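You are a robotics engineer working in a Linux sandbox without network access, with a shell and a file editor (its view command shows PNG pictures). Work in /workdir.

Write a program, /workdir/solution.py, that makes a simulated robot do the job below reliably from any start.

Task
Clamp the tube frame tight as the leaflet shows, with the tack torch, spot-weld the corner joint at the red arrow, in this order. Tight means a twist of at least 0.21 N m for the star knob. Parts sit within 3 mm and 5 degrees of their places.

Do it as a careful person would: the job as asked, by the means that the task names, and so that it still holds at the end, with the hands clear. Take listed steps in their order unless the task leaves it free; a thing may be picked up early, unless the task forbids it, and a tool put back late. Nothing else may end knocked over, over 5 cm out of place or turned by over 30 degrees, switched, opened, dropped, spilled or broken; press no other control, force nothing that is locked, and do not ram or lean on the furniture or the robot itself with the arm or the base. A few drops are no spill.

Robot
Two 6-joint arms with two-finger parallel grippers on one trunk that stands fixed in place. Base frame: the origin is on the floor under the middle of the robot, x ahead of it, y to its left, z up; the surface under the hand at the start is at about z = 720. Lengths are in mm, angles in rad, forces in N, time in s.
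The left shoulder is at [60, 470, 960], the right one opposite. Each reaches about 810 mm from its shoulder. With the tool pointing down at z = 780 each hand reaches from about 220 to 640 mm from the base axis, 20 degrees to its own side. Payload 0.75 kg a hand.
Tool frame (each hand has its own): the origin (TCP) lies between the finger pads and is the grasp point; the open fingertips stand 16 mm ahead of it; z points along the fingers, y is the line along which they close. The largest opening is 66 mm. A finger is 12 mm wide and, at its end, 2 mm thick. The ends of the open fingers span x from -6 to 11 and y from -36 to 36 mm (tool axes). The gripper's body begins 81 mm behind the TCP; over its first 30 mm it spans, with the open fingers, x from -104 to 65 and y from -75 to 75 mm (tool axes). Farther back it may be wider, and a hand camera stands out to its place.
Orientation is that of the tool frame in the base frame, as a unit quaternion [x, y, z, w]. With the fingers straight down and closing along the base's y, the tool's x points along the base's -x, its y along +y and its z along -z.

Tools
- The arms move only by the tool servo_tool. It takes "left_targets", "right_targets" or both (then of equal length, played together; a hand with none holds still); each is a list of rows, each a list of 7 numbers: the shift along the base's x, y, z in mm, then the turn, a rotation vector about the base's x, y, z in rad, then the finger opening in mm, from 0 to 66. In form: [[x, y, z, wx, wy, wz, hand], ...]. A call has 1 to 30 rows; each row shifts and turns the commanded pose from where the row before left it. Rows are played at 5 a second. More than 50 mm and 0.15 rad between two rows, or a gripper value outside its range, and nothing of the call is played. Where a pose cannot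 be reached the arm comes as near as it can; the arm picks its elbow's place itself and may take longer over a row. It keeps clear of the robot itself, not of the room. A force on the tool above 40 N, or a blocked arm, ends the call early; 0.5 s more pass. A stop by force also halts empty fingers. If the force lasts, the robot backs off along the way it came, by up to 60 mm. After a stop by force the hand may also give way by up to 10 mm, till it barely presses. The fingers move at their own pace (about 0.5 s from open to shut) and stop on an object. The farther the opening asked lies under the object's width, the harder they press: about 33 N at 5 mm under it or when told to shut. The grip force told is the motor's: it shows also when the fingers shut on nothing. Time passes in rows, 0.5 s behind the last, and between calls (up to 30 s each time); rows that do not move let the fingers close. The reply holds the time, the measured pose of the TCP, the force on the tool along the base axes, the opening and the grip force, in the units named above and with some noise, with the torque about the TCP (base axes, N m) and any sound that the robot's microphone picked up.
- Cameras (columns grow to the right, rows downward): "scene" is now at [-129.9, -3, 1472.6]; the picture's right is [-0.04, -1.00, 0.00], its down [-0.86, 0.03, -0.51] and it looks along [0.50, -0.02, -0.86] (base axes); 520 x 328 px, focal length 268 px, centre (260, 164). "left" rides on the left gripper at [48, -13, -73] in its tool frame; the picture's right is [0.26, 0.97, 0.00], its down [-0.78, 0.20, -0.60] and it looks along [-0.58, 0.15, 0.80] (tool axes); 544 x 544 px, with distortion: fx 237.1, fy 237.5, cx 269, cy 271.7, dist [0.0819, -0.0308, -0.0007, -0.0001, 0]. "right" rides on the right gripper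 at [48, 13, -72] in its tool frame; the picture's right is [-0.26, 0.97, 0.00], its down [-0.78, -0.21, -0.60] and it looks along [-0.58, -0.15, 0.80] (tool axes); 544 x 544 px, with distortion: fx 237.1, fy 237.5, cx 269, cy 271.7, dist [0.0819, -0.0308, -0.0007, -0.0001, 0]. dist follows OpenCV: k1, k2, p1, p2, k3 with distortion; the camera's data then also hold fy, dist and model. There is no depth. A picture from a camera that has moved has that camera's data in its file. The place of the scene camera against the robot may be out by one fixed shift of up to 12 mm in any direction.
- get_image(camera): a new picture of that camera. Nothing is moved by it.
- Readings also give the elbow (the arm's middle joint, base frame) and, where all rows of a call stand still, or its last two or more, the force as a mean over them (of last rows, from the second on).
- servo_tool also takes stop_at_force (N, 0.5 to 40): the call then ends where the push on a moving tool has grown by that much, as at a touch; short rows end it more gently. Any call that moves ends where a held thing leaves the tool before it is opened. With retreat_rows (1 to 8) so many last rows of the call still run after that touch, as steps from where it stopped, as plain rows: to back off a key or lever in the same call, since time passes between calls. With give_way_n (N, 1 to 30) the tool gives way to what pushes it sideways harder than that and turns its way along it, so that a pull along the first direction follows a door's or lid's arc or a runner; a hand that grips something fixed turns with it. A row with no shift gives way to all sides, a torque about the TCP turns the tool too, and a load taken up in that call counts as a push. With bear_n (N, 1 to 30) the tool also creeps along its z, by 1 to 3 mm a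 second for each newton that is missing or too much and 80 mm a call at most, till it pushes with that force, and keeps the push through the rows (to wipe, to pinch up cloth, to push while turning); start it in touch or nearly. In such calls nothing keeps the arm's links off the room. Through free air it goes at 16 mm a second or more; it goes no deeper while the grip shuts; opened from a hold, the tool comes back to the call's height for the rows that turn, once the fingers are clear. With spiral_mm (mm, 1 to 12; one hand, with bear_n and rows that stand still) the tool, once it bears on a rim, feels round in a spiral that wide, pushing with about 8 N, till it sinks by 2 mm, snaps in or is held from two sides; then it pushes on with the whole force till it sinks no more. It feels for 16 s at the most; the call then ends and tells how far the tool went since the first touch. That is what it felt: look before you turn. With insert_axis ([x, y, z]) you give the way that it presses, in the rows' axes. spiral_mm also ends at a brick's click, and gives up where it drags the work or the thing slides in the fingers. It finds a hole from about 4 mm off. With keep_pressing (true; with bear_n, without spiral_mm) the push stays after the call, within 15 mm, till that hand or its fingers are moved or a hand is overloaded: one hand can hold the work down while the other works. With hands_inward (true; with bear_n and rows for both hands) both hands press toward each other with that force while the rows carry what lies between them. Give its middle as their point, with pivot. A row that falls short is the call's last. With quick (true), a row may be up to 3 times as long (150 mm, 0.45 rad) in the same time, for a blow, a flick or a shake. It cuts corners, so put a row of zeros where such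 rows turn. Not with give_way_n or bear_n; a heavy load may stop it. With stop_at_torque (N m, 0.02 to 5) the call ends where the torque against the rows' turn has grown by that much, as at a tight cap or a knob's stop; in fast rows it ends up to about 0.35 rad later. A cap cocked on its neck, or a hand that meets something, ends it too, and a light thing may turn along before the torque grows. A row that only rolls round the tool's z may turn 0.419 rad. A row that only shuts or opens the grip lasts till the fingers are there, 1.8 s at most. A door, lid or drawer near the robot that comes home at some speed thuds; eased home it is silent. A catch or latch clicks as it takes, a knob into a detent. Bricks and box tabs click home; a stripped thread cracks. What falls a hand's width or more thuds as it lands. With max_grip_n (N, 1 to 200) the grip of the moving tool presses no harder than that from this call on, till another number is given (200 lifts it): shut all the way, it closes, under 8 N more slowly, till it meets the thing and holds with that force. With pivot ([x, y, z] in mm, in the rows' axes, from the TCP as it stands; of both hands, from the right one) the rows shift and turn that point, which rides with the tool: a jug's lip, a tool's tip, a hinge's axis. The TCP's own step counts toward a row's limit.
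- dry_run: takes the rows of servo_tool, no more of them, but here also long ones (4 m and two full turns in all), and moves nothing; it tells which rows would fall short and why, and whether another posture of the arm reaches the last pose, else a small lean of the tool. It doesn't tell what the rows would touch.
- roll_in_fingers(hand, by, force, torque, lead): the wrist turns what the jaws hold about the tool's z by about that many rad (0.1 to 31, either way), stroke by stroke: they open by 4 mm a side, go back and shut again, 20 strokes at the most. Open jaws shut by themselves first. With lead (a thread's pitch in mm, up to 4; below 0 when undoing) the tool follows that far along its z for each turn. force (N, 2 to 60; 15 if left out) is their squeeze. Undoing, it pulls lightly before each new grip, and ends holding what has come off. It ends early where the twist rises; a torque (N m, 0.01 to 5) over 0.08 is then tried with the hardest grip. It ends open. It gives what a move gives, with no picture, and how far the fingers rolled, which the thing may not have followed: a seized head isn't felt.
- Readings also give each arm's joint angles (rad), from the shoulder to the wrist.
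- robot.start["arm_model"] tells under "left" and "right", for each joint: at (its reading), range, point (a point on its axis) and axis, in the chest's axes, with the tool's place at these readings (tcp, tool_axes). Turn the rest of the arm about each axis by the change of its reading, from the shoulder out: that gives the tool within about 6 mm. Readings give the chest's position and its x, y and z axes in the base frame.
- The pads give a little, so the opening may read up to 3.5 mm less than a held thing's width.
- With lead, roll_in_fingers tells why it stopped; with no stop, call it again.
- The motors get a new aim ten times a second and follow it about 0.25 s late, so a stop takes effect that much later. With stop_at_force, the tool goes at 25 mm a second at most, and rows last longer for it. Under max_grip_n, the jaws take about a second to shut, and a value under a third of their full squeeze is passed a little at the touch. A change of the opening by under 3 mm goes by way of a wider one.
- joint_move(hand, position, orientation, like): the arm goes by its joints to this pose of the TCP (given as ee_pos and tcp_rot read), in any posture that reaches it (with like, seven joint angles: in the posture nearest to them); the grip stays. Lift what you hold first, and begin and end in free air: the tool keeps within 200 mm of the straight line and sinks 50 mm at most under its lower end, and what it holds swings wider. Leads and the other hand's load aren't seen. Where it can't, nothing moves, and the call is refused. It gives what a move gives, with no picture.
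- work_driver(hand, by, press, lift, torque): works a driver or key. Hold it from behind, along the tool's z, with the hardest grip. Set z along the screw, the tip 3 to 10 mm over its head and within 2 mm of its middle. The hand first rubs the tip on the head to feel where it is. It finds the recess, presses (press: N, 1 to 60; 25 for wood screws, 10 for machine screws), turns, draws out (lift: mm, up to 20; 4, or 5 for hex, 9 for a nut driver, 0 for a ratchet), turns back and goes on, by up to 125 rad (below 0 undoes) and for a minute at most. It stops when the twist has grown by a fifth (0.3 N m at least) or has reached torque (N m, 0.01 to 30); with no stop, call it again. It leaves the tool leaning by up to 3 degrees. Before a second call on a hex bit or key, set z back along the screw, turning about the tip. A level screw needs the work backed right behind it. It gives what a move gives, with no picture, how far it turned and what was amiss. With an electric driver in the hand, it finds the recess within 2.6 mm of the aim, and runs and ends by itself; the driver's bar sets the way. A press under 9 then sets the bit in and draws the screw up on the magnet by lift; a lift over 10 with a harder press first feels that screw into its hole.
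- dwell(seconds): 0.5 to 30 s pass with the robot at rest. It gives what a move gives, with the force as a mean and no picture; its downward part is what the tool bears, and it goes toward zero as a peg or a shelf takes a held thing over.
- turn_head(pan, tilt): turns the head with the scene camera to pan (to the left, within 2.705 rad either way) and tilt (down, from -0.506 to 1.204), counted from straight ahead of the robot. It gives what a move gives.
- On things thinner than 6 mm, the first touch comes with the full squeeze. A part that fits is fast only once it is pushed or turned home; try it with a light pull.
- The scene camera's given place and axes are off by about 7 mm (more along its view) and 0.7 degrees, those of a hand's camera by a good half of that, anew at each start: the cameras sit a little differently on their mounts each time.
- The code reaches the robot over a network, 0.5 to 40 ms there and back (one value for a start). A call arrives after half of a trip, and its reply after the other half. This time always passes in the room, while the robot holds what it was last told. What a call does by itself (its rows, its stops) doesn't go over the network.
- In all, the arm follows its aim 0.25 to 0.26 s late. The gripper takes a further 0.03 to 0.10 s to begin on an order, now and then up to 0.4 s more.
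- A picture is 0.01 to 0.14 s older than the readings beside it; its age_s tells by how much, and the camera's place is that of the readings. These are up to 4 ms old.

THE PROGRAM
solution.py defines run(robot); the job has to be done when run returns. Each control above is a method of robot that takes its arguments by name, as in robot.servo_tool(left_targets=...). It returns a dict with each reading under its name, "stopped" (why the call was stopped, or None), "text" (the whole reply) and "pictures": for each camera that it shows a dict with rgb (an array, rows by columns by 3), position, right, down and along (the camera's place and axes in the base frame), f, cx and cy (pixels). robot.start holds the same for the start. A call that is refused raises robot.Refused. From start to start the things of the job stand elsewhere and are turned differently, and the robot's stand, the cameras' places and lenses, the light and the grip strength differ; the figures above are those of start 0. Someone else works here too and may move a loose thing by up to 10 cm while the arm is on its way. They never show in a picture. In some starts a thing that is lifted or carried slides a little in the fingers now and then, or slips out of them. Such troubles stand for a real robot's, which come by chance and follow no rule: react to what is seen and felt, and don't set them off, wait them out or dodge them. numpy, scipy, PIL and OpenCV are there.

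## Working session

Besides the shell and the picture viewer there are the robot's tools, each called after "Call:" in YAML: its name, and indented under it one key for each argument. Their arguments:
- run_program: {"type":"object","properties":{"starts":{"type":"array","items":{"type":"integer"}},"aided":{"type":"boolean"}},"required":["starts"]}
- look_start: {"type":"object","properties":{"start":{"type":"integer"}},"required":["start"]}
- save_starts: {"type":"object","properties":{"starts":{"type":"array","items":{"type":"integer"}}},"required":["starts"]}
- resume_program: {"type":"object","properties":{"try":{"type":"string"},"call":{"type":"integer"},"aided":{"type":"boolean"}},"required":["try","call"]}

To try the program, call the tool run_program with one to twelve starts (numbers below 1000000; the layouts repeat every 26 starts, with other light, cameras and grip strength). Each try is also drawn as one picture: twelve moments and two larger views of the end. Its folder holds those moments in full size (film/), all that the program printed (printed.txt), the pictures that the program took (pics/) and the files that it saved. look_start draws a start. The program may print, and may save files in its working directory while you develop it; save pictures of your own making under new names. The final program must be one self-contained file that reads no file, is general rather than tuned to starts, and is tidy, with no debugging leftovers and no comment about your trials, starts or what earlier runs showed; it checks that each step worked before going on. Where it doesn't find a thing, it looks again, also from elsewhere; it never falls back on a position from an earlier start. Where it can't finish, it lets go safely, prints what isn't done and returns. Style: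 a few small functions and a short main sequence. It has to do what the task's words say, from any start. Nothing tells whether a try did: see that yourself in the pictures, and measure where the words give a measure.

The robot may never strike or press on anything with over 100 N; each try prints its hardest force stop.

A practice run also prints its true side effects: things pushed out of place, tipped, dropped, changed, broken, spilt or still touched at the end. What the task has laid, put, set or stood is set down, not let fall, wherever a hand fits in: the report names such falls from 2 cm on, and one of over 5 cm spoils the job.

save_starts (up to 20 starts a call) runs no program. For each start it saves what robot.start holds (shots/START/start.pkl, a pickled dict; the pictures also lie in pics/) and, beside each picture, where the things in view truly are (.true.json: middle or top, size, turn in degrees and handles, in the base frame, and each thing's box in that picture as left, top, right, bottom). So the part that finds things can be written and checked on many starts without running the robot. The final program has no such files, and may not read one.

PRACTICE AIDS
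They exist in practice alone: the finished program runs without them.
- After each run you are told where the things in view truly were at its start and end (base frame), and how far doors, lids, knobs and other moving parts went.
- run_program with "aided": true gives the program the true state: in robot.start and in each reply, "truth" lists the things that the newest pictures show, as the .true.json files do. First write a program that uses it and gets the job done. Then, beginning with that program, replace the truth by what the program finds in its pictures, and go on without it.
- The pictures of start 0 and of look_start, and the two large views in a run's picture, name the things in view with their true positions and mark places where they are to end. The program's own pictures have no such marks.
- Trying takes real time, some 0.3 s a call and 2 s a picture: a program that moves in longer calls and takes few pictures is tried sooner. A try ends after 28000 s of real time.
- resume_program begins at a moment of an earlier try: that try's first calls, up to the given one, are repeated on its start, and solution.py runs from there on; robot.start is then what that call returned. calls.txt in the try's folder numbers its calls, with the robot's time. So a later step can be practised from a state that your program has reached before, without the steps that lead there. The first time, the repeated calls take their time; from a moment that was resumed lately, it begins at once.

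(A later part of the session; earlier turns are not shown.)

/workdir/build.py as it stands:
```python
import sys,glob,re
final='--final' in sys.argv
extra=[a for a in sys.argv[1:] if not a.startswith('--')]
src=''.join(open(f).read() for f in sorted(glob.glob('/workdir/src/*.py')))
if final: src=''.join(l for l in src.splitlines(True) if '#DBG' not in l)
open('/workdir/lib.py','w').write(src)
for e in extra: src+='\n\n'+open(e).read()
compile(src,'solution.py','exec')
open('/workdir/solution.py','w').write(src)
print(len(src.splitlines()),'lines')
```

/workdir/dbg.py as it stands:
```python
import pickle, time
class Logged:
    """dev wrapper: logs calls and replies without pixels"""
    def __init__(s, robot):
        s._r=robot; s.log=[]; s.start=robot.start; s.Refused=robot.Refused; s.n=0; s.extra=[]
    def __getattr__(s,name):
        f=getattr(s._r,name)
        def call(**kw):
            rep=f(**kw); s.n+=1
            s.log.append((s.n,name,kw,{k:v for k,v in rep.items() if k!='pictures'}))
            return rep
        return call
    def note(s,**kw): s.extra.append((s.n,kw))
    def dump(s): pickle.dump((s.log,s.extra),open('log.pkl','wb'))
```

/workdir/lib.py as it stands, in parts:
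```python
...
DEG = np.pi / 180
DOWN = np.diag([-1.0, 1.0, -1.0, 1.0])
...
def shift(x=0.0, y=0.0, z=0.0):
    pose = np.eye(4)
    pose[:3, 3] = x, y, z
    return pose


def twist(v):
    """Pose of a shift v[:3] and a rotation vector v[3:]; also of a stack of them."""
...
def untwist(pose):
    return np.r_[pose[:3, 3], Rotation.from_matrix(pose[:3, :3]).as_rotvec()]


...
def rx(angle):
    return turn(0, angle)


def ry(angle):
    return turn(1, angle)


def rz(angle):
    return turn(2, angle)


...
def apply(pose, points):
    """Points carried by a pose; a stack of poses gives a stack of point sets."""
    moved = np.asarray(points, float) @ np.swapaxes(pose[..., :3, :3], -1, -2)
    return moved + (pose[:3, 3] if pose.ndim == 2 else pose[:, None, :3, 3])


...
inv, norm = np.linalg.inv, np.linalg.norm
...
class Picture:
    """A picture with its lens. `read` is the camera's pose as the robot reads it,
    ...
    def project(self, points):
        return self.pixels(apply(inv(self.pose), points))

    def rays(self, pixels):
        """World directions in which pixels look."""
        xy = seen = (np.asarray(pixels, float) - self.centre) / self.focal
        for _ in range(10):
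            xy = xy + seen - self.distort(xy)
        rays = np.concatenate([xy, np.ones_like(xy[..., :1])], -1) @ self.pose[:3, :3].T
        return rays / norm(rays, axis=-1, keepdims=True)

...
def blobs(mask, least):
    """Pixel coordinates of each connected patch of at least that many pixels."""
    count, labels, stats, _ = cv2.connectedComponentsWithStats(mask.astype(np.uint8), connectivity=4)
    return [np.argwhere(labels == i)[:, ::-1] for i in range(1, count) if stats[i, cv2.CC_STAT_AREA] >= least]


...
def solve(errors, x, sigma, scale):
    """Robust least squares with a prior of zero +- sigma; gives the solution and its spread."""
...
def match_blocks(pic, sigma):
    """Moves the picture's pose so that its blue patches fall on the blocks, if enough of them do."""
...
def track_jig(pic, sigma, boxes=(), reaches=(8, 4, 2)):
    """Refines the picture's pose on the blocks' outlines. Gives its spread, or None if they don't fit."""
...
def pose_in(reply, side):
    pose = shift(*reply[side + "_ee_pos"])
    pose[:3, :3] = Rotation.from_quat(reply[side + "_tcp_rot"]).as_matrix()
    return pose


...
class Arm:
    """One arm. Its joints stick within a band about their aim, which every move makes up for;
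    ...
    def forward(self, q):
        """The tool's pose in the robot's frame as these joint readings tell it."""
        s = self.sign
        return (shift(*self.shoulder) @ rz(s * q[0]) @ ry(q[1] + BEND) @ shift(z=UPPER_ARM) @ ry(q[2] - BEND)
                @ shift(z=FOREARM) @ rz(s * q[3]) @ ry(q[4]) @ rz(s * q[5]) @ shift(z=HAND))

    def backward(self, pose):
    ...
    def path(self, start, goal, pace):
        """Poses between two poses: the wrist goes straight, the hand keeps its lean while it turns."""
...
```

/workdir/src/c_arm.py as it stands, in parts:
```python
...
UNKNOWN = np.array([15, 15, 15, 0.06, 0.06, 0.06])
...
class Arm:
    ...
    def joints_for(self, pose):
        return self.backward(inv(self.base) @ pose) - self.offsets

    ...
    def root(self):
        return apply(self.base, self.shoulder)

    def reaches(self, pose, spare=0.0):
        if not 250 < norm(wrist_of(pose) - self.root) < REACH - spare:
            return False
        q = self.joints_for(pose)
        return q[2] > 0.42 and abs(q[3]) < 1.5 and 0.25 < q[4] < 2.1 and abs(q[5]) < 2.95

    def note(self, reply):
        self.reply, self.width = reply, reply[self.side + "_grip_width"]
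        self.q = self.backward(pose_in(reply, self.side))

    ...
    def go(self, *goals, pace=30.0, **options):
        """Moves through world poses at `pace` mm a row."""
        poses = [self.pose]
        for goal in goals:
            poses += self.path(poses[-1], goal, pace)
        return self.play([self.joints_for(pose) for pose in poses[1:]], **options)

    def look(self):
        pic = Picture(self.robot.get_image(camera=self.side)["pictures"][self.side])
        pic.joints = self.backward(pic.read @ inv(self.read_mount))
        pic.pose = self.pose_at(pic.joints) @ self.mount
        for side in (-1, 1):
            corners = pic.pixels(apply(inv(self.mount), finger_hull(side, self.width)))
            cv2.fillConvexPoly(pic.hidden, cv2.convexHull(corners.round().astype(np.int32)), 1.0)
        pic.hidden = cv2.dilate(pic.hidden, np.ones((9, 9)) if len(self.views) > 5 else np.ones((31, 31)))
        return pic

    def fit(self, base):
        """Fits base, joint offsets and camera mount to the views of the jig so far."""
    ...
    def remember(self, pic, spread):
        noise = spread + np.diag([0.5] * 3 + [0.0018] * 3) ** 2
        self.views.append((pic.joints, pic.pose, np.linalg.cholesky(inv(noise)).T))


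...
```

View /workdir/tmp/a.png

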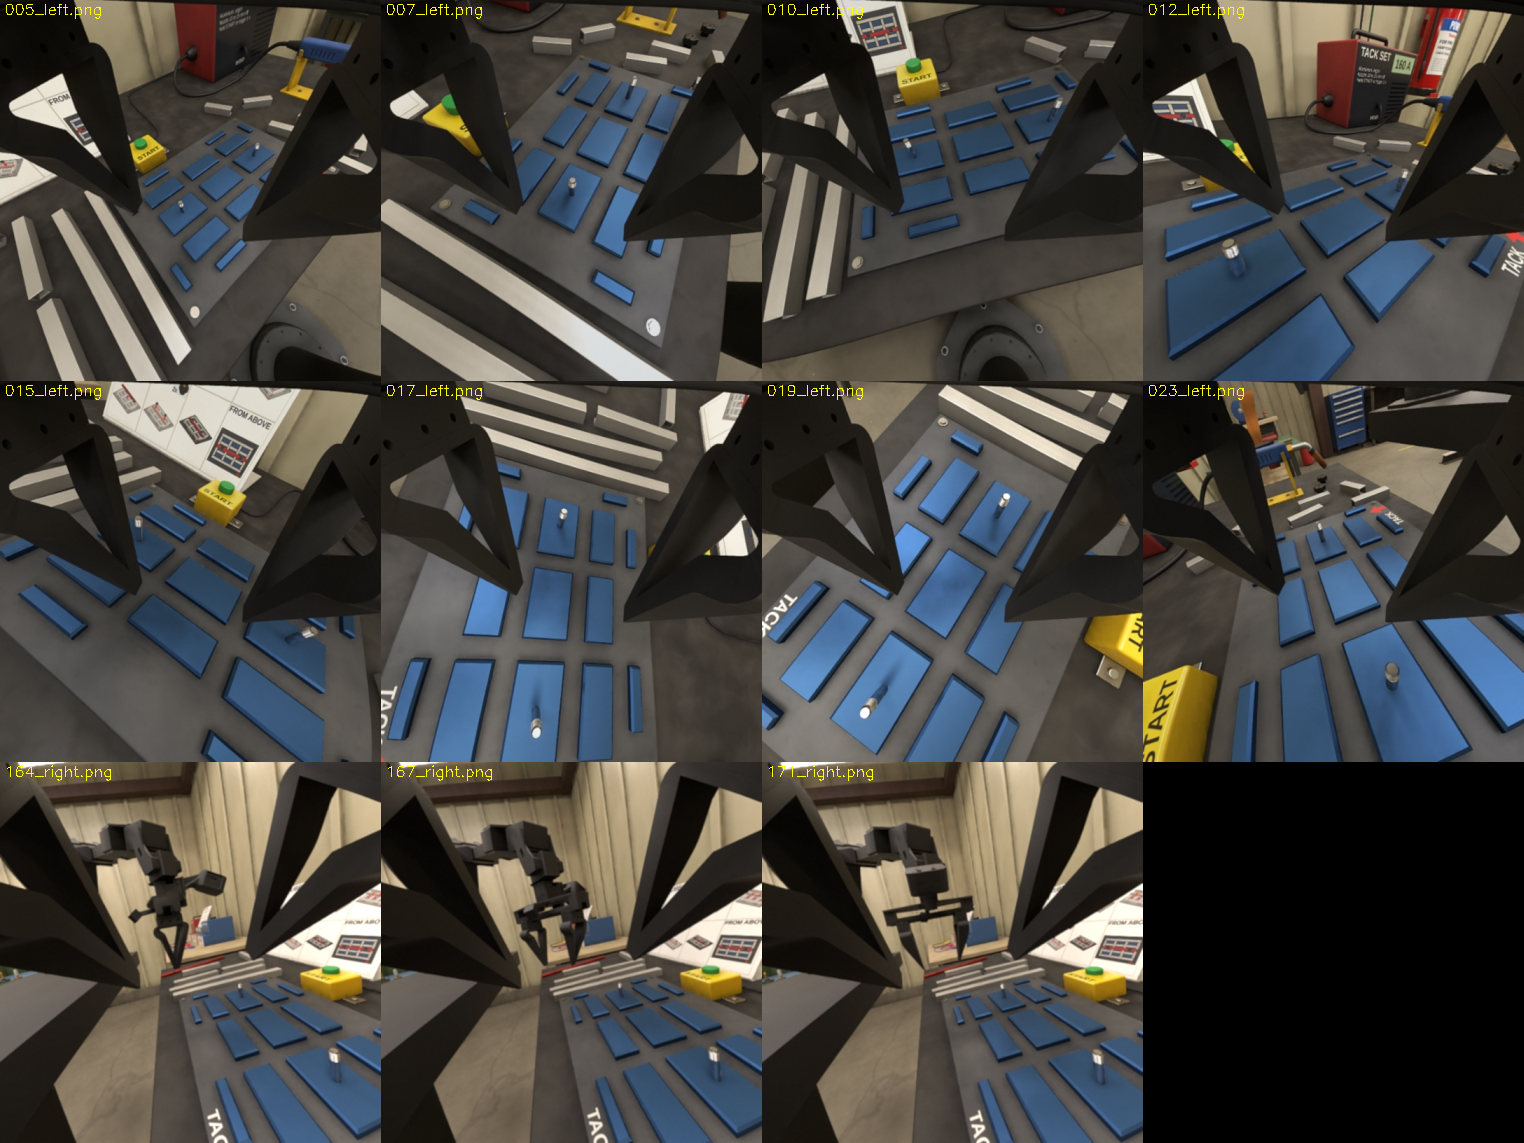

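```bash
cd /workdir && head -60 runs/008_start0/printed.txt | cut -c1-130; python3 - <<'EOF'
import pickle
log,_=pickle.load(open('/workdir/runs/008_start0/log.pkl','rb'))
print(log[10][2]); print(log[10][3]['text'])
EOF
```

```text
zero rows
cmd [0. 0. 0. 0. 0. 0.] q [ 1.7 11.9  9.   0.7  1.5  2.9] F [-11.1  13.3   0. ]
cmd [0. 0. 0. 0. 0. 0.] q [ 1.5 12.2  8.1  0.7  2.   2.8] F [-11.   12.7   0.6]
cmd [0. 0. 0. 0. 0. 0.] q [ 1.5 13.   6.6  0.7  2.7  2.8] F [-9.2 11.9  0.8]
cmd [0. 0. 0. 0. 0. 0.] q [ 1.4 13.3  6.   0.7  3.1  2.6] F [-8.9 10.7  0.2]
cmd [0. 0. 0. 0. 0. 0.] q [ 1.5 13.8  5.1  0.7  3.5  2.7] F [-9.2 10.1  0. ]
cmd [0. 0. 0. 0. 0. 0.] q [ 1.4 14.1  4.5  0.7  3.8  2.6] F [-8.1  9.9  0.7]
joint 4
cmd [0. 0. 0. 0. 2. 0.] q [ 0.9 13.5 12.7  0.7 -3.9  2.2] F [  7.1 -10.4   3.4]
cmd [0. 0. 0. 0. 4. 0.] q [ 1.2 15.9  8.8 -0.1  0.3  2.6] F [ 6.2 -8.5  1.6]
cmd [0. 0. 0. 0. 6. 0.] q [ 1.1 15.6  9.8 -0.1 -0.3  2.5] F [ 4.6 -6.7  2. ]
cmd [0. 0. 0. 0. 8. 0.] q [ 0.4 15.3 18.1  1.8 -4.9  1.5] F [  9.3 -11.7   2.4]
cmd [ 0.  0.  0.  0. 10.  0.] q [ 0.5 14.8 18.6  3.8  3.2  1.3] F [-10.5  11.9  -2.5]
cmd [ 0.  0.  0.  0. 12.  0.] q [ 0.7 16.  15.9  2.   5.6  1.8] F [-8.6  9.5 -2. ]
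cmd [ 0.  0.  0.  0. 14.  0.] q [ 0.7 16.8 14.5  2.   6.3  1.8] F [ 1.2 -2.6  1.5]
cmd [ 0.  0.  0.  0. 16.  0.] q [ 1.1 15.7 19.1 -3.1 10.   2.9] F [-10.2  12.5  -1.9]
cmd [ 0.  0.  0.  0. 18.  0.] q [ 1.1 16.3 17.3 -3.1 11.2  2.9] F [-3.6  5.  -0.7]
cmd [ 0.  0.  0.  0. 20.  0.] q [ 1.2 16.8 16.6 -3.1 11.4  3. ] F [  9.3 -10.7   1.8]
cmd [ 0.  0.  0.  0. 18.  0.] q [ 1.2 16.1 18.1 -3.1 10.7  3. ] F [-6.   9.1 -1.3]
cmd [ 0.  0.  0.  0. 16.  0.] q [ 1.2 15.2 19.4 -3.1 10.2  3. ] F [-12.4  13.7  -2.2]
cmd [ 0.  0.  0.  0. 14.  0.] q [ 1.2 15.9 17.8 -3.1 11.2  3. ] F [-11.   12.7  -2. ]
cmd [ 0.  0.  0.  0. 12.  0.] q [ 0.3 15.2  4.8 -0.7 16.8  1.8] F [-16.1  19.6  -0.9]
cmd [ 0.  0.  0.  0. 10.  0.] q [ 0.9 13.3 10.6 -1.8  6.6  2.6] F [-3.1  3.6  1.2]
cmd [0. 0. 0. 0. 8. 0.] q [ 1.  13.7  9.8 -1.8  7.   2.7] F [-6.8  9.2  0.7]
cmd [0. 0. 0. 0. 6. 0.] q [ 1.1 15.8  6.2 -1.8  8.6  2.7] F [ 5.4 -7.3  2.9]
cmd [0. 0. 0. 0. 4. 0.] q [ 1.1 15.6  1.7 -2.7 11.4  2.8] F [-15.   18.6  -2. ]
cmd [0. 0. 0. 0. 2. 0.] q [ 1.4 15.8  1.2 -2.9  7.2  1.3] F [0.4 0.2 2.9]
cmd [0. 0. 0. 0. 0. 0.] q [ 1.2 16.2  0.7 -2.9  7.3  1.1] F [-0.1  0.2  2.3]
cmd [ 0.  0.  0.  0. -2.  0.] q [ 1.2 16.5 -1.2 -2.   6.2  2.8] F [-7.3  8.1  0.9]
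cmd [ 0.  0.  0.  0. -4.  0.] q [ 1.  17.8 -3.3 -2.   7.   2.7] F [-9.1 11.   1. ]
cmd [ 0.  0.  0.  0. -6.  0.] q [ 1.  17.7 -3.4 -2.   7.3  2.7] F [-10.3  13.7  -0.8]
cmd [ 0.  0.  0.  0. -8.  0.] q [  0.6  17.5   7.6   0.4 -11.7   1.9] F [-0.3 -1.2  1.3]
cmd [  0.   0.   0.   0. -10.   0.] q [  0.5  17.9   6.9   0.4 -11.4   1.8] F [-0.9  0.5 -0.1]
joint 2
cmd [  0.   0.   3.   0. -10.   0.] q [ -0.3  18.    6.9   2.2 -12.5   0.7] F [ 4.4 -6.9  2.3]
cmd [  0.   0.   6.   0. -10.   0.] q [  0.8  18.7   9.4   0.4 -14.6   2.1] F [  7.8 -10.5   2.7]
cmd [  0.   0.   9.   0. -10.   0.] q [ 0.4 18.5  9.2  0.7 -5.3  1.7] F [-8.  11.4 -0.5]
cmd [  0.   0.  12.   0. -10.   0.] q [ 0.7 19.9  8.5  0.7 -6.   1.9] F [ 8.3 -8.8  3.5]
cmd [  0.   0.  15.   0. -10.   0.] q [  0.2  18.2  19.9   1.6 -14.    1.2] F [  8.2 -11.3   3. ]
cmd [  0.   0.  18.   0. -10.   0.] q [ -0.2  20.   30.9   2.7 -20.5   0.7] F [  9.6 -11.7   1.5]
cmd [  0.   0.  21.   0. -10.   0.] q [  0.8  18.6  39.7   0.1 -24.3   2.2] F [ 6.2 -8.5  1. ]
cmd [  0.   0.  24.   0. -10.   0.] q [  1.2  19.2  38.5  -0.7 -21.1   2.7] F [ 3.  -3.6  0.5]
cmd [  0.   0.  27.   0. -10.   0.] q [  0.   19.3  49.2   1.3 -23.8   1.1] F [ 1.8 -2.2 -1.9]
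cmd [  0.   0.  30.   0. -10.   0.] q [  0.2  21.3  45.    1.5 -17.2   1.3] F [-0.3 -0.3 -1.9]
cmd [  0.   0.  27.   0. -10.   0.] q [  0.2  21.3  45.    1.5 -17.2   1.3] F [ 0.4 -0.2 -0.3]
cmd [  0.   0.  24.   0. -10.   0.] q [  0.2  18.3  38.2   1.3 -11.8   1.3] F [-13.7  15.9  -1.5]
cmd [  0.   0.  21.   0. -10.   0.] q [  0.4  19.6  35.9   0.3 -17.    1.7] F [ 10.2 -12.1   1.8]
cmd [  0.   0.  18.   0. -10.   0.] q [  0.4  20.4  28.2   0.3 -10.1   1.7] F [-12.9  15.9  -2.7]
cmd [  0.   0.  15.   0. -10.   0.] q [-0.1 18.5 22.7  0.1 -7.1  1.3] F [-13.9  17.1  -1.4]
cmd [  0.   0.  12.   0. -10.   0.] q [-1.7 20.8 14.   2.7 -4.5 -0.8] F [-1.8  1.7  0.9]
cmd [  0.   0.   9.   0. -10.   0.] q [-1.8 20.4 14.8  2.7 -4.9 -0.9] F [-14.1  15.9  -2.6]
cmd [  0.   0.   6.   0. -10.   0.] q [ -1.4  18.6  14.    2.3 -15.6  -0.4] F [ 6.1 -7.8  2.3]
cmd [  0.   0.   3.   0. -10.   0.] q [ -1.5  19.1  13.4   2.3 -15.6  -0.5] F [ 3.4 -4.1  1.5]
cmd [  0.   0.   0.   0. -10.   0.] q [-2.9 18.8  1.8  4.1 -4.6  0.5] F [-14.8  17.6  -1.6]
cmd [  0.   0.  -3.   0. -10.   0.] q [-2.1 18.2 -3.2  2.  -7.  -1.1] F [ 5.1 -6.6  2.4]
cmd [  0.   0.  -6.   0. -10.   0.] q [-2.2 18.8 -8.4  2.  -2.4  1.5] F [-12.8  17.1  -1.5]
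cmd [  0.   0.  -9.   0. -10.   0.] q [-2.1 19.2 -9.2  2.  -2.   1.6] F [-7.1  8.5  1.2]
cmd [  0.   0. -12.   0. -10.   0.] q [ -2.   19.6 -10.2   2.   -1.4   1.7] F [-9.8 13.8 -1.9]
cmd [  0.   0. -15.   0. -10.   0.] q [ -1.   19.5 -23.8   1.    6.2   2.1] F [-15.8  19.8  -0.1]
joint 1
{'left_targets': [[-0.25303557931488285, 0.30926570805154086, 0.0027971766900236616, 0.001547914598406621, 0.001266475580514519, -1.6704623174923135e-16, 66.0]]}
t: 8.6
left_ee_pos: [416.3, 33.6, 846.0]
left_tcp_rot: [0.382, 0.924, 0.006, -0.013]
left_ft_force: [9.3, -11.7, 2.4]
left_ft_torque: [0.19, 0.2, -0.01]
left_grip_width: 65.9
left_gripper_force: 0.1
left_joint angles: [0.887, 0.911, 0.0, 0.831, 0.0, 1.429, 0.101]
left_elbow: [232.9, 258.1, 1097.0]
right_ee_pos: [359.1, -214.8, 1044.8]
right_tcp_rot: [0.0, 1.0, -0.003, -0.003]
right_ft_force: [2.9, 2.3, 2.7]
right_ft_torque: [-0.14, 0.15, 0.0]
right_grip_width: 65.9
right_gripper_force: 0.0
right_joint angles: [0.707, 0.12, 0.0, 1.471, 0.0, 1.56, 0.705]
right_elbow: [131.9, -407.9, 1250.9]
left joints allow a turn about the tool's z of: [3.142, -2.967]
chest position: [-0.0, -0.0, 960.0]
chest axes: [[1.0, 0.0, 0.0], [0.0, 1.0, 0.0], [0.0, 0.0, 1.0]]
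head pan, tilt: [-0.038, 1.042]
```

```bash
cd /workdir && cat > exp/e3.py <<'EOF'
import sys; sys.path.insert(0,'/workdir')
from dbg import Logged
np.set_printoptions(precision=2,suppress=True,linewidth=200)
def run(robot):
    robot=Logged(robot)
    rng=np.random.default_rng(1)
    try:
        a=Arm(robot,'left')
        for aim0 in (shift(460,-10,810)@rz(-45*DEG)@ry(-20*DEG)@DOWN, shift(370,130,810)@DOWN):
            a.note(robot.joint_move(hand='left',position=aim0[:3,3].tolist(),orientation=Rotation.from_matrix(aim0[:3,:3]).as_quat().tolist()))
            a.aim=aim0
            def to(*aims,rest=0):
                rows=[]
                for aim in aims:
                    rows.append([float(v) for v in [*(aim[:3, 3] - a.aim[:3, 3]), *untwist(aim @ inv(a.aim))[3:], 66.]]); a.aim=aim
                a.note(robot.servo_tool(left_targets=rows+[[0.]*6+[66.]]*rest))
                return pose_in(a.reply,'left')
            for mode in ('plain','joint','dither'):
                E=[];D=[]
                for i in range(10):
                    d=np.r_[rng.uniform(-1.5,1.5,3),rng.uniform(-.01,.01,3)]
                    aim=shift(*d[:3])@aim0@twist([0,0,0,*d[3:]])
                    c=a.backward(aim)
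                    if mode=='plain': p=to(shift(z=35)@aim,shift(z=35)@aim,shift(z=18)@aim,shift(z=8)@aim,aim)
                    if mode=='joint':
                        dc=np.array([-.012,-.06,-.025,.02,.03,.02])
                        p=to(a.forward(c+dc),a.forward(c+dc),a.forward(c+dc*.5),aim)
                    if mode=='dither':
                        dc=np.array([.008,-.04,-.02,.01,.015,.01])
                        p=to(*[a.forward(c+dc*k) for k in (1,1,-.8,-.8,.6,.6,-.45,-.45,.3,.3,-.15,0)])
                    p2=to(shift(z=-5)@aim,shift(z=-10)@aim)
                    E.append(np.r_[p[:3,3]-aim[:3,3],untwist(p@inv(aim))[3:]*1000]); D.append(np.r_[p2[:3,3]-p[:3,3],untwist(p2@inv(p))[3:]*1000])
                    to(aim)
                print(mode,'mean',np.mean(E,0),'sd',np.std(E,0),'\n    descent mean',np.mean(D,0),'sd',np.std(D,0))
    finally:
        robot.dump()
EOF
python3 build.py exp/e3.py
```

```text
503 lines
```

Call:
run_program:
  starts: [0]

```text
start 0: the program crashed; ended at 63 s after 62 calls; force stops 0; side effects: none; picture: runs/009_start0/film.png
truly, at the start (base frame, mm): long tube middle [479.0, 152.0, 730.0], turned 0.0 degrees; long tube middle [469.0, 204.0, 730.0], turned 4.0 degrees; cross tube middle [406.0, 263.0, 730.0], turned 4.0 degrees; cross tube middle [585.0, 275.0, 730.0], turned 0.0 degrees; cross tube middle [447.0, 366.0, 730.0], turned 3.0 degrees; cross tube middle [662.0, 390.0, 730.0], turned 83.0 degrees; short tube middle [334.0, -269.0, 730.0], turned 1.0 degrees; short tube middle [342.0, -353.0, 730.0], turned 107.0 degrees; short tube middle [473.0, -289.0, 730.0], turned 14.0 degrees; short tube middle [440.0, -355.0, 730.0], turned 2.0 degrees; short tube middle [663.0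, -250.0, 730.0], turned 25.0 degrees; short tube middle [603.0, -348.0, 730.0], turned -128.0 degrees; clamp bar middle [435.0, 453.0, 725.0], turned 15.0 degrees; star knob middle [410.0, -424.0, 730.0], turned -166.0 degrees; star knob middle [384.0, -504.0, 730.0], turned 120.0 degrees; tack torch middle [497.0, -480.0, 800.0], turned 180.0 degrees
truly, at the end (base frame, mm): long tube middle [479.0, 152.0, 730.0], turned 0.0 degrees; long tube middle [469.0, 204.0, 730.0], turned 4.0 degrees; cross tube middle [406.0, 263.0, 730.0], turned 4.0 degrees; cross tube middle [585.0, 275.0, 730.0], turned 0.0 degrees; cross tube middle [447.0, 366.0, 730.0], turned 3.0 degrees; cross tube middle [662.0, 390.0, 730.0], turned 83.0 degrees; short tube middle [334.0, -269.0, 730.0], turned 1.0 degrees; short tube middle [342.0, -353.0, 730.0], turned 107.0 degrees; short tube middle [473.0, -289.0, 730.0], turned 14.0 degrees; short tube middle [440.0, -355.0, 730.0], turned 2.0 degrees; short tube middle [663.0, -250.0, 730.0], turned 25.0 degrees; short tube middle [603.0, -348.0, 730.0], turned -128.0 degrees; clamp bar middle [435.0, 453.0, 725.0], turned 15.0 degrees; star knob middle [410.0, -424.0, 730.0], turned -166.0 degrees; star knob middle [384.0, -504.0, 730.0], turned 120.0 degrees; tack torch middle [497.0, -480.0, 800.0], turned 180.0 degrees
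plain mean [-1.    1.72 -5.36 10.09  7.44  0.57] sd [1.07 0.75 1.37 1.56 2.06 3.24] 
    descent mean [ -0.37   0.21 -10.1    1.27   1.43  -0.13] sd [0.27 0.29 0.94 1.55 1.82 1.46]
joint mean [ 0.58  2.3  -5.02  5.79  9.07  6.63] sd [0.77 1.33 1.16 3.03 2.35 1.68] 
    descent mean [ -0.97  -0.09 -10.42   2.33   0.36  -3.7 ] sd [0.51 0.67 1.4  3.33 1.84 0.83]
Traceback (most recent call last):
  File "solution.py", line 497, in run
    p=to(*[a.forward(c+dc*k) for k in (1,1,-.8,-.8,.6,.6,-.45,-.45,.3,.3,-.15,0)])
  File "solution.py", line 483, in to
    a.note(robot.servo_tool(left_targets=rows+[[0.]*6+[66.]]*rest))
           ~~~~~~~~~~~~~~~~^^^^^^^^^^^^^^^^^^^^^^^^^^^^^^^^^^^^^^^
  File "/workdir/dbg.py", line 9, in call
    rep=f(**kw); s.n+=1
Refused: row 3 steps farther than a row can; nothing moved
```

```bash
cd /workdir && cat > exp/e4.py <<'EOF'
import sys; sys.path.insert(0,'/workdir')
from dbg import Logged
np.set_printoptions(precision=2,suppress=True,linewidth=200)
def sync(arm, pose):
    q=arm.joints_for(pose); aim=arm.forward(q+arm.sag)
    arm.note(arm.robot.joint_move(hand=arm.side,position=aim[:3,3].tolist(),orientation=Rotation.from_matrix(aim[:3,:3]).as_quat().tolist()))
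    arm.aim,arm.way=aim,np.zeros(6)
def view(arm,ahead,side,z,yaw,tilt):
    h=np.arctan2(-arm.root[1],-arm.root[0])
    while True:
        pose=rz(h)@shift(ahead,side,z)@ry(-tilt*DEG)@rz(yaw*DEG)@DOWN
        if arm.reaches(pose,15): return pose
        ahead-=5
def run(robot):
    robot=Logged(robot)
    try:
        pic=Picture(robot.start['pictures']['scene']); pic.pose=shift(z=-732)@pic.read
        sg=np.array([10,10,10,.012,.012,.012])
        match_blocks(pic,sg); track_jig(pic,sg,reaches=(3,2,1.5))
        base=pic.pose@inv(pic.read)
        arms=[Arm(robot,s) for s in ('left','right')]
        for a in arms:
            a.base=base
            a.park=shift(*(a.root+[300,a.sign*-60,-20]))@DOWN
            sync(a,a.park)
        robot.get_image(camera='scene')
        for a in arms:
            for k,v in enumerate([(-170,0,200,0,0),(-110,70,110,-25,-10),(-110,-70,110,25,-10),(-60,0,80,0,20),(-40,-50,90,70,15),(0,0,120,130,25),(20,0,90,160,25),(-40,50,90,-70,15),(0,0,120,-130,25),(-130,0,70,0,0)]):
                pose=view(a,*v); st=a.go(pose,pace=40,rest=1)
                p=a.look(); p0=p.pose
                ok=match_blocks(p,UNKNOWN) if not a.views else True
                sp=track_jig(p,UNKNOWN) if ok else None
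                if sp is not None:
                    a.remember(p,sp); res=a.fit(base)
                print(a.side[0],k,st,round(a.reply['t'],1),'pred',untwist(p.pose@inv(p0))[3:]/DEG,p.pose[:3,3]-p0[:3,3],getattr(p,'info',None),sp is not None)
            print('res',res,'\n',a.params*([1]*3+[1000]*9+[1]*3+[1000]*3))
            a.go(shift(z=100)@a.pose,a.park)
        L,R=arms
        def shot(a,kind):
            p=a.look(); sp=track_jig(p,UNKNOWN/4); robot.note(kind=kind,side=a.side,cam=p.pose,L=L.pose,R=R.pose,wl=L.width,wr=R.width,mount=a.mount,ok=sp is not None)
        R.go(shift(-80,-50,130)@rz(90*DEG)@ry(-30*DEG)@DOWN,rest=2)
        for yaw,g in ((0,66),(-90,66),(-90,20),(0,20)):
            L.go(shift(-100,115,80)@rz(yaw*DEG)@DOWN,rest=3,grip=g)
            shot(R,'env'); shot(L,'self')
        L.go(shift(-100,115,160)@DOWN,L.park,grip=66)
        # START box
        for pose in (shift(60,110,110)@rz(-20*DEG)@ry(-15*DEG)@DOWN, shift(40,160,70)@rz(-40*DEG)@ry(-15*DEG)@DOWN):
            R.go(shift(z=50)@R.pose,R.park) if pose[0,3]==60 else None
            print(L.go(pose,rest=2)); shot(L,'start')
        L.go(shift(z=60)@L.pose,L.park)
        # torch from several sides
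        for pose in (shift(-180,-420,170)@DOWN, shift(-30,-420,230)@ry(15*DEG)@DOWN, shift(-20,-290,110)@rz(-90*DEG)@ry(-20*DEG)@DOWN, shift(-70,-300,70)@rz(-80*DEG)@ry(-30*DEG)@DOWN,shift(80,-290,110)@rz(-80*DEG)@ry(-15*DEG)@DOWN):
            print(R.reaches(pose),R.go(pose,rest=2)); shot(R,'torch')
        robot.note(kind='base',base=base)
    finally:
        robot.dump()
EOF
python3 - <<'EOF'
import re
s=open('/workdir/src/c_arm.py').read()
s=s.replace("pic.hidden = cv2.dilate(pic.hidden, np.ones((9, 9)) if len(self.views) > 5 else np.ones((31, 31)))","pic.hidden = cv2.dilate(pic.hidden, np.ones((7, 7)))")
s=s.replace("""        self.q = self.backward(pose_in(reply, self.side))""","""        self.q = self.backward(pose_in(reply, self.side))""")
open('/workdir/src/c_arm.py','w').write(s)
EOF
python3 build.py exp/e4.py
```

```text
523 lines
```

Call:
run_program:
  starts: [0]

```text
start 0: the program ran to its end; ended at 136 s after 77 calls; force stops 0; side effects: none; picture: runs/010_start0/film.png
truly, at the start (base frame, mm): long tube middle [479.0, 152.0, 730.0], turned 0.0 degrees; long tube middle [469.0, 204.0, 730.0], turned 4.0 degrees; cross tube middle [406.0, 263.0, 730.0], turned 4.0 degrees; cross tube middle [585.0, 275.0, 730.0], turned 0.0 degrees; cross tube middle [447.0, 366.0, 730.0], turned 3.0 degrees; cross tube middle [662.0, 390.0, 730.0], turned 83.0 degrees; short tube middle [334.0, -269.0, 730.0], turned 1.0 degrees; short tube middle [342.0, -353.0, 730.0], turned 107.0 degrees; short tube middle [473.0, -289.0, 730.0], turned 14.0 degrees; short tube middle [440.0, -355.0, 730.0], turned 2.0 degrees; short tube middle [663.0, -250.0, 730.0], turned 25.0 degrees; short tube middle [603.0, -348.0, 730.0], turned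 -128.0 degrees; clamp bar middle [435.0, 453.0, 725.0], turned 15.0 degrees; star knob middle [410.0, -424.0, 730.0], turned -166.0 degrees; star knob middle [384.0, -504.0, 730.0], turned 120.0 degrees; tack torch middle [497.0, -480.0, 800.0], turned 180.0 degrees
truly, at the end (base frame, mm): long tube middle [479.0, 152.0, 730.0], turned 0.0 degrees; long tube middle [469.0, 204.0, 730.0], turned 4.0 degrees; cross tube middle [406.0, 263.0, 730.0], turned 4.0 degrees; cross tube middle [585.0, 275.0, 730.0], turned 0.0 degrees; cross tube middle [447.0, 366.0, 730.0], turned 3.0 degrees; cross tube middle [662.0, 390.0, 730.0], turned 83.0 degrees; short tube middle [334.0, -269.0, 730.0], turned 1.0 degrees; short tube middle [342.0, -353.0, 730.0], turned 107.0 degrees; short tube middle [473.0, -289.0, 730.0], turned 14.0 degrees; short tube middle [440.0, -355.0, 730.0], turned 2.0 degrees; short tube middle [663.0, -250.0, 730.0], turned 25.0 degrees; short tube middle [603.0, -348.0, 730.0], turned -128.0 degrees; clamp bar middle [435.0, 453.0, 725.0], turned 15.0 degrees; star knob middle [410.0, -424.0, 730.0], turned -166.0 degrees; star knob middle [384.0, -504.0, 730.0], turned 120.0 degrees; tack torch middle [497.0, -480.0, 800.0], turned 180.0 degrees
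l 0 None 7.4 pred [ 4.67 -1.93 -3.08] [12.22 -2.46  4.52] (510, 501, np.float64(0.98), 0.1) True
l 1 None 9.3 pred [-0.22  0.31  0.04] [ 2.78 -1.11  2.2 ] (516, 515, np.float64(0.99), 0.1) True
l 2 None 11.9 pred [ 0.18 -0.01 -0.03] [ 0.49 -0.66 -0.31] (457, 453, np.float64(0.98), 0.08) True
l 3 None 14.6 pred [-0.04  0.16 -0.1 ] [-1.07  0.17  0.71] (436, 427, np.float64(0.97), 0.11) True
l 4 None 17.4 pred [-0.06  0.09 -0.22] [0.32 1.09 0.84] (461, 448, np.float64(0.96), 0.11) True
l 5 None 20.4 pred [ 0.06 -0.    0.05] [-0.04 -0.05  0.18] (506, 504, np.float64(1.0), 0.1) True
l 6 None 22.3 pred [ 0.01 -0.08  0.04] [0.4  0.35 0.08] (465, 465, np.float64(0.99), 0.12) True
l 7 None 29.9 pred [-0.03 -0.01  0.1 ] [0.05 0.18 0.01] (431, 426, np.float64(0.97), 0.12) True
l 8 None 32.8 pred [0.01 0.07 0.  ] [ 0.54  0.49 -0.12] (388, 387, np.float64(0.98), 0.12) True
l 9 None 39.4 pred [ 0.01 -0.01 -0.03] [-0.19 -0.13 -0.21] (432, 427, np.float64(0.97), 0.09) True
res [0.82 1.34 0.82 0.65 2.07 0.76 0.57 0.92 0.92 0.54] 
 [ 16.43  -8.77   4.96   6.77 -14.82 -10.23   9.34   6.75   8.12 -58.25  36.28 -24.09  -1.63   2.44  -4.27  -2.48   0.4    1.49]
r 0 None 47.7 pred [ 0.42 -0.3  -2.57] [ 0.57 -1.28 -4.55] (487, 480, np.float64(0.98), 0.08) True
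r 1 None 49.5 pred [-0.1  -0.34 -0.02] [-1.87  1.86  0.45] (426, 422, np.float64(0.97), 0.14) True
r 2 None 52.1 pred [-0.13  0.07 -0.03] [ 0.77 -2.14  1.34] (482, 480, np.float64(0.99), 0.11) True
r 3 None 54.8 pred [0.12 0.25 0.04] [0.77 1.04 0.88] (470, 468, np.float64(0.98), 0.12) True
r 4 None 57.6 pred [-0.1   0.11  0.02] [0.92 0.37 0.1 ] (485, 476, np.float64(0.98), 0.11) True
r 5 None 60.3 pred [-0.09 -0.12 -0.31] [ 0.27 -0.57 -0.15] (429, 428, np.float64(0.99), 0.12) True
r 6 None 62.4 pred [ 0.11 -0.01  0.  ] [0.01 0.4  0.28] (411, 411, np.float64(1.0), 0.14) True
r 7 None 69.8 pred [ 0.01 -0.    0.03] [-0.29 -0.02  0.09] (474, 468, np.float64(0.98), 0.12) True
r 8 None 73.7 pred [0.02 0.06 0.11] [0.23 0.08 0.07] (515, 515, np.float64(1.0), 0.1) True
r 9 None 78.5 pred [ 0.01 -0.02  0.02] [ 0.08 -0.32  0.08] (419, 416, np.float64(0.98), 0.11) True
res [0.79 0.63 0.86 0.86 0.81 2.76 0.57 0.41 0.93 0.53] 
 [ 6.51  0.49  4.65  6.42 -8.19  3.08 -4.94  6.93 -1.35 -4.88 -3.77 44.24  1.87 -6.46  0.36  3.46  5.16  5.02]
None
None
True None
True None
True None
True None
True None
```

```bash
cd /workdir && cat > ld.py <<'EOF'
import sys,json,pickle,glob,os; sys.path.insert(0,'/workdir')
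from lib import *
np.set_printoptions(precision=2,suppress=True,linewidth=200)
def load(run,n,cam):
    f=f'{run}/pics/{n:03d}_{cam}'
    d=json.load(open(f+'.json')); d['rgb']=cv2.imread(f+'.png')[...,::-1]
    return Picture(d)
def save(f,im): cv2.imwrite('/workdir/tmp/'+f,np.ascontiguousarray(np.clip(im,0,255).astype(np.uint8)[...,::-1]))
def ortho(pic,pose,x0,x1,y0,y1,res,gamma=1.0,step=10):
    """image of the plane z=0 of pose; x to the right, y up; grid"""
    X,Y=np.meshgrid(np.arange(x0,x1,res),np.arange(y1,y0,-res))
    uv=pic.project(apply(pose,np.stack([X,Y,0*X],-1).reshape(-1,3))).reshape(*X.shape,2).astype(np.float32)
    im=cv2.remap(pic.rgb,uv,None,cv2.INTER_CUBIC); im=(255*(np.clip(im,0,255)/255)**gamma).astype(np.uint8)
    ov=im.copy()
    for x in range(int(np.ceil(x0/step))*step,int(x1),step):
        u=int(round((x-x0)/res)); cv2.line(ov,(u,0),(u,im.shape[0]),(0,255,0) if x%50 else (255,0,255),1)
    for y in range(int(np.ceil(y0/step))*step,int(y1),step):
        v=int(round((y1-y)/res)); cv2.line(ov,(0,v),(im.shape[1],v),(0,255,0) if y%50 else (255,0,255),1)
    im=cv2.addWeighted(im,.75,ov,.25,0)
    for x in range(int(np.ceil(x0/50))*50,int(x1),50): cv2.putText(im,str(x),(int((x-x0)/res),12),0,.4,(255,255,0),1)
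    for y in range(int(np.ceil(y0/50))*50,int(y1),50): cv2.putText(im,str(y),(0,int((y1-y)/res)),0,.4,(255,255,0),1)
    return im
def tile(ims,cols):
    H=max(i.shape[0] for i in ims);W=max(i.shape[1] for i in ims); rows=(len(ims)+cols-1)//cols
    M=np.zeros((rows*H,cols*W,3),np.uint8)
    for k,i in enumerate(ims): M[k//cols*H:k//cols*H+i.shape[0],k%cols*W:k%cols*W+i.shape[1]]=np.clip(i,0,255)
    return M
EOF
cat > tmp/t2.py <<'EOF'
import sys; sys.path.insert(0,'/workdir')
from ld import *
run='/workdir/runs/010_start0'
log,ex=pickle.load(open(run+'/log.pkl','rb'))
print([(n,e['kind'],e.get('ok')) for n,e in ex])
ims=[]
for n,e in ex:
    if e['kind']=='env':
        p=load(run,n,'right'); p.pose=e['cam']; L=e['L']
        side=abs(L[0,0])>.7
        # plane: x-right = tool x or y ; y-up = -tool z
        P=np.eye(4); P[:3,0]=[1,0,0] if side else [0,1,0]; P[:3,1]=[0,0,-1]; P[:3,2]=np.cross(P[:3,0],P[:3,1])
        ims.append(ortho(p,L@P,-130,130,-30,210,.36,.55))
save('a.png',tile(ims,2))
EOF
rm -f tmp/a.png; python3 tmp/t2.py
```

```text
[(50, 'env', True), (51, 'self', True), (53, 'env', True), (54, 'self', True), (56, 'env', True), (57, 'self', True), (59, 'env', True), (60, 'self', True), (64, 'start', True), (66, 'start', True), (69, 'torch', False), (71, 'torch', True), (73, 'torch', False), (75, 'torch', False), (77, 'torch', False), (77, 'base', None)]Traceback (most recent call last):
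  File "/workdir/tmp/t2.py", line 9, in <module>
    p=load(run,n,'right'); p.pose=e['cam']; L=e['L']
  File "/workdir/ld.py", line 6, in load
    d=json.load(open(f+'.json')); d['rgb']=cv2.imread(f+'.png')[...,::-1]
                ~~~~^^^^^^^^^^^
FileNotFoundError: [Errno 2] No such file or directory: '/workdir/runs/010_start0/pics/050_right.json'
```

```bash
cd /workdir && python3 - <<'EOF'
s=open('ld.py').read()
s=s.replace("""def load(run,n,cam):
    f=f'{run}/pics/{n:03d}_{cam}'
""","""_c={}
def picfile(run,n):
    if run not in _c:
        log,_=pickle.load(open(run+'/log.pkl','rb'))
        fs=sorted((f for f in glob.glob(run+'/pics/*.png') if not os.path.basename(f).startswith('000')),key=lambda f:int(os.path.basename(f).split('_')[0]))
        ns=[l[0] for l in log if l[1]=='get_image']
        _c[run]=dict(zip(ns,fs[len(fs)-len(ns):]))
    return _c[run][n][:-4]
def load(run,n,cam=None):
    f=picfile(run,n)
""")
open('ld.py','w').write(s)
EOF
rm -f tmp/a.png; python3 tmp/t2.py && ls tmp/a.png
```

```text
[(50, 'env', True), (51, 'self', True), (53, 'env', True), (54, 'self', True), (56, 'env', True), (57, 'self', True), (59, 'env', True), (60, 'self', True), (64, 'start', True), (66, 'start', True), (69, 'torch', False), (71, 'torch', True), (73, 'torch', False), (75, 'torch', False), (77, 'torch', False), (77, 'base', None)]
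tmp/a.png
```

View /workdir/tmp/a.png

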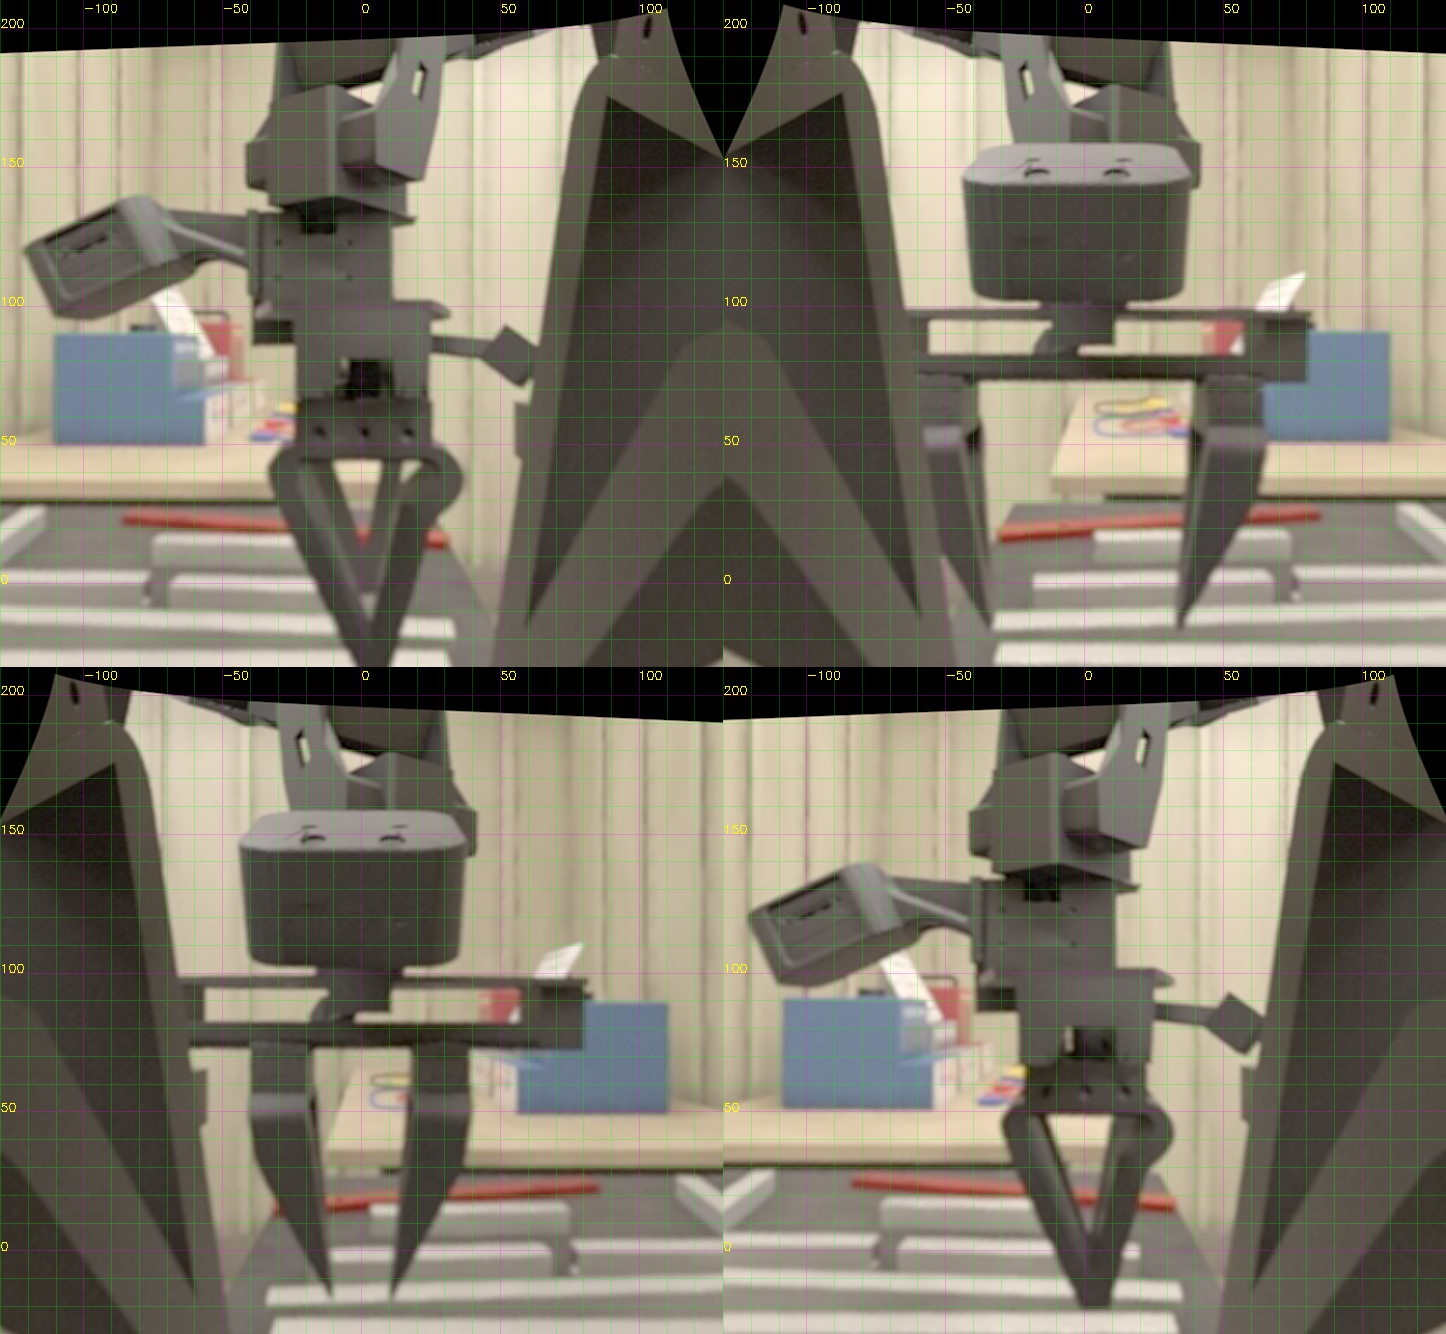

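```bash
cd /workdir && cat > tmp/t3.py <<'EOF'
import sys; sys.path.insert(0,'/workdir')
from ld import *
run='/workdir/runs/010_start0'
log,ex=pickle.load(open(run+'/log.pkl','rb'))
ims=[];P={}
for n,e in ex:
    if e['kind'] in('start','torch'):
        p=load(run,n); p.pose=e['cam']; P[n]=p
        print(n,p.pose[:3,3])
        ims.append(cv2.resize(p.rgb[::-1,::-1],None,fx=.7,fy=.7,interpolation=cv2.INTER_AREA))
# green button triangulation
def tri(obs):
    A=np.zeros((3,3));b=np.zeros(3)
    for p,uv in obs:
        d=p.rays(np.array(uv)); M=np.eye(3)-np.outer(d,d); A+=M; b+=M@p.pose[:3,3]
    return np.linalg.solve(A,b)
obs=[]
for n in (64,66):
    p=P[n]; r,g,b=cv2.split(p.rgb); m=(g>1.25*r)&(g>1.2*b)&(g>50); bl=max(blobs(m,20),key=len); obs.append((p,bl.mean(0)))
print('green centroid',tri(obs))
side=shift(0,-420,0)@rx(90*DEG)
a=tile(ims,4)
b=tile([ortho(P[73],side,-130,200,-20,140,.45,.8),ortho(P[75],side,-130,200,-20,140,.45,.8)],2)
save('a.png',tile([a,b],1)[:a.shape[0]+b.shape[0]])
EOF
rm -f tmp/a.png; python3 tmp/t3.py && ls tmp/a.png
```

```text
64 [ -8.68 119.75 166.94]
66 [-20.37 192.06 129.68]
69 [-231.52 -405.98  242.17]
71 [ -63.81 -404.9   311.14]
73 [  -3.19 -218.36  157.47]
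75 [ -70.91 -221.07  103.24]
77 [  84.09 -220.19  162.66]
green centroid [184.78  70.25  35.1 ]
tmp/a.png
```

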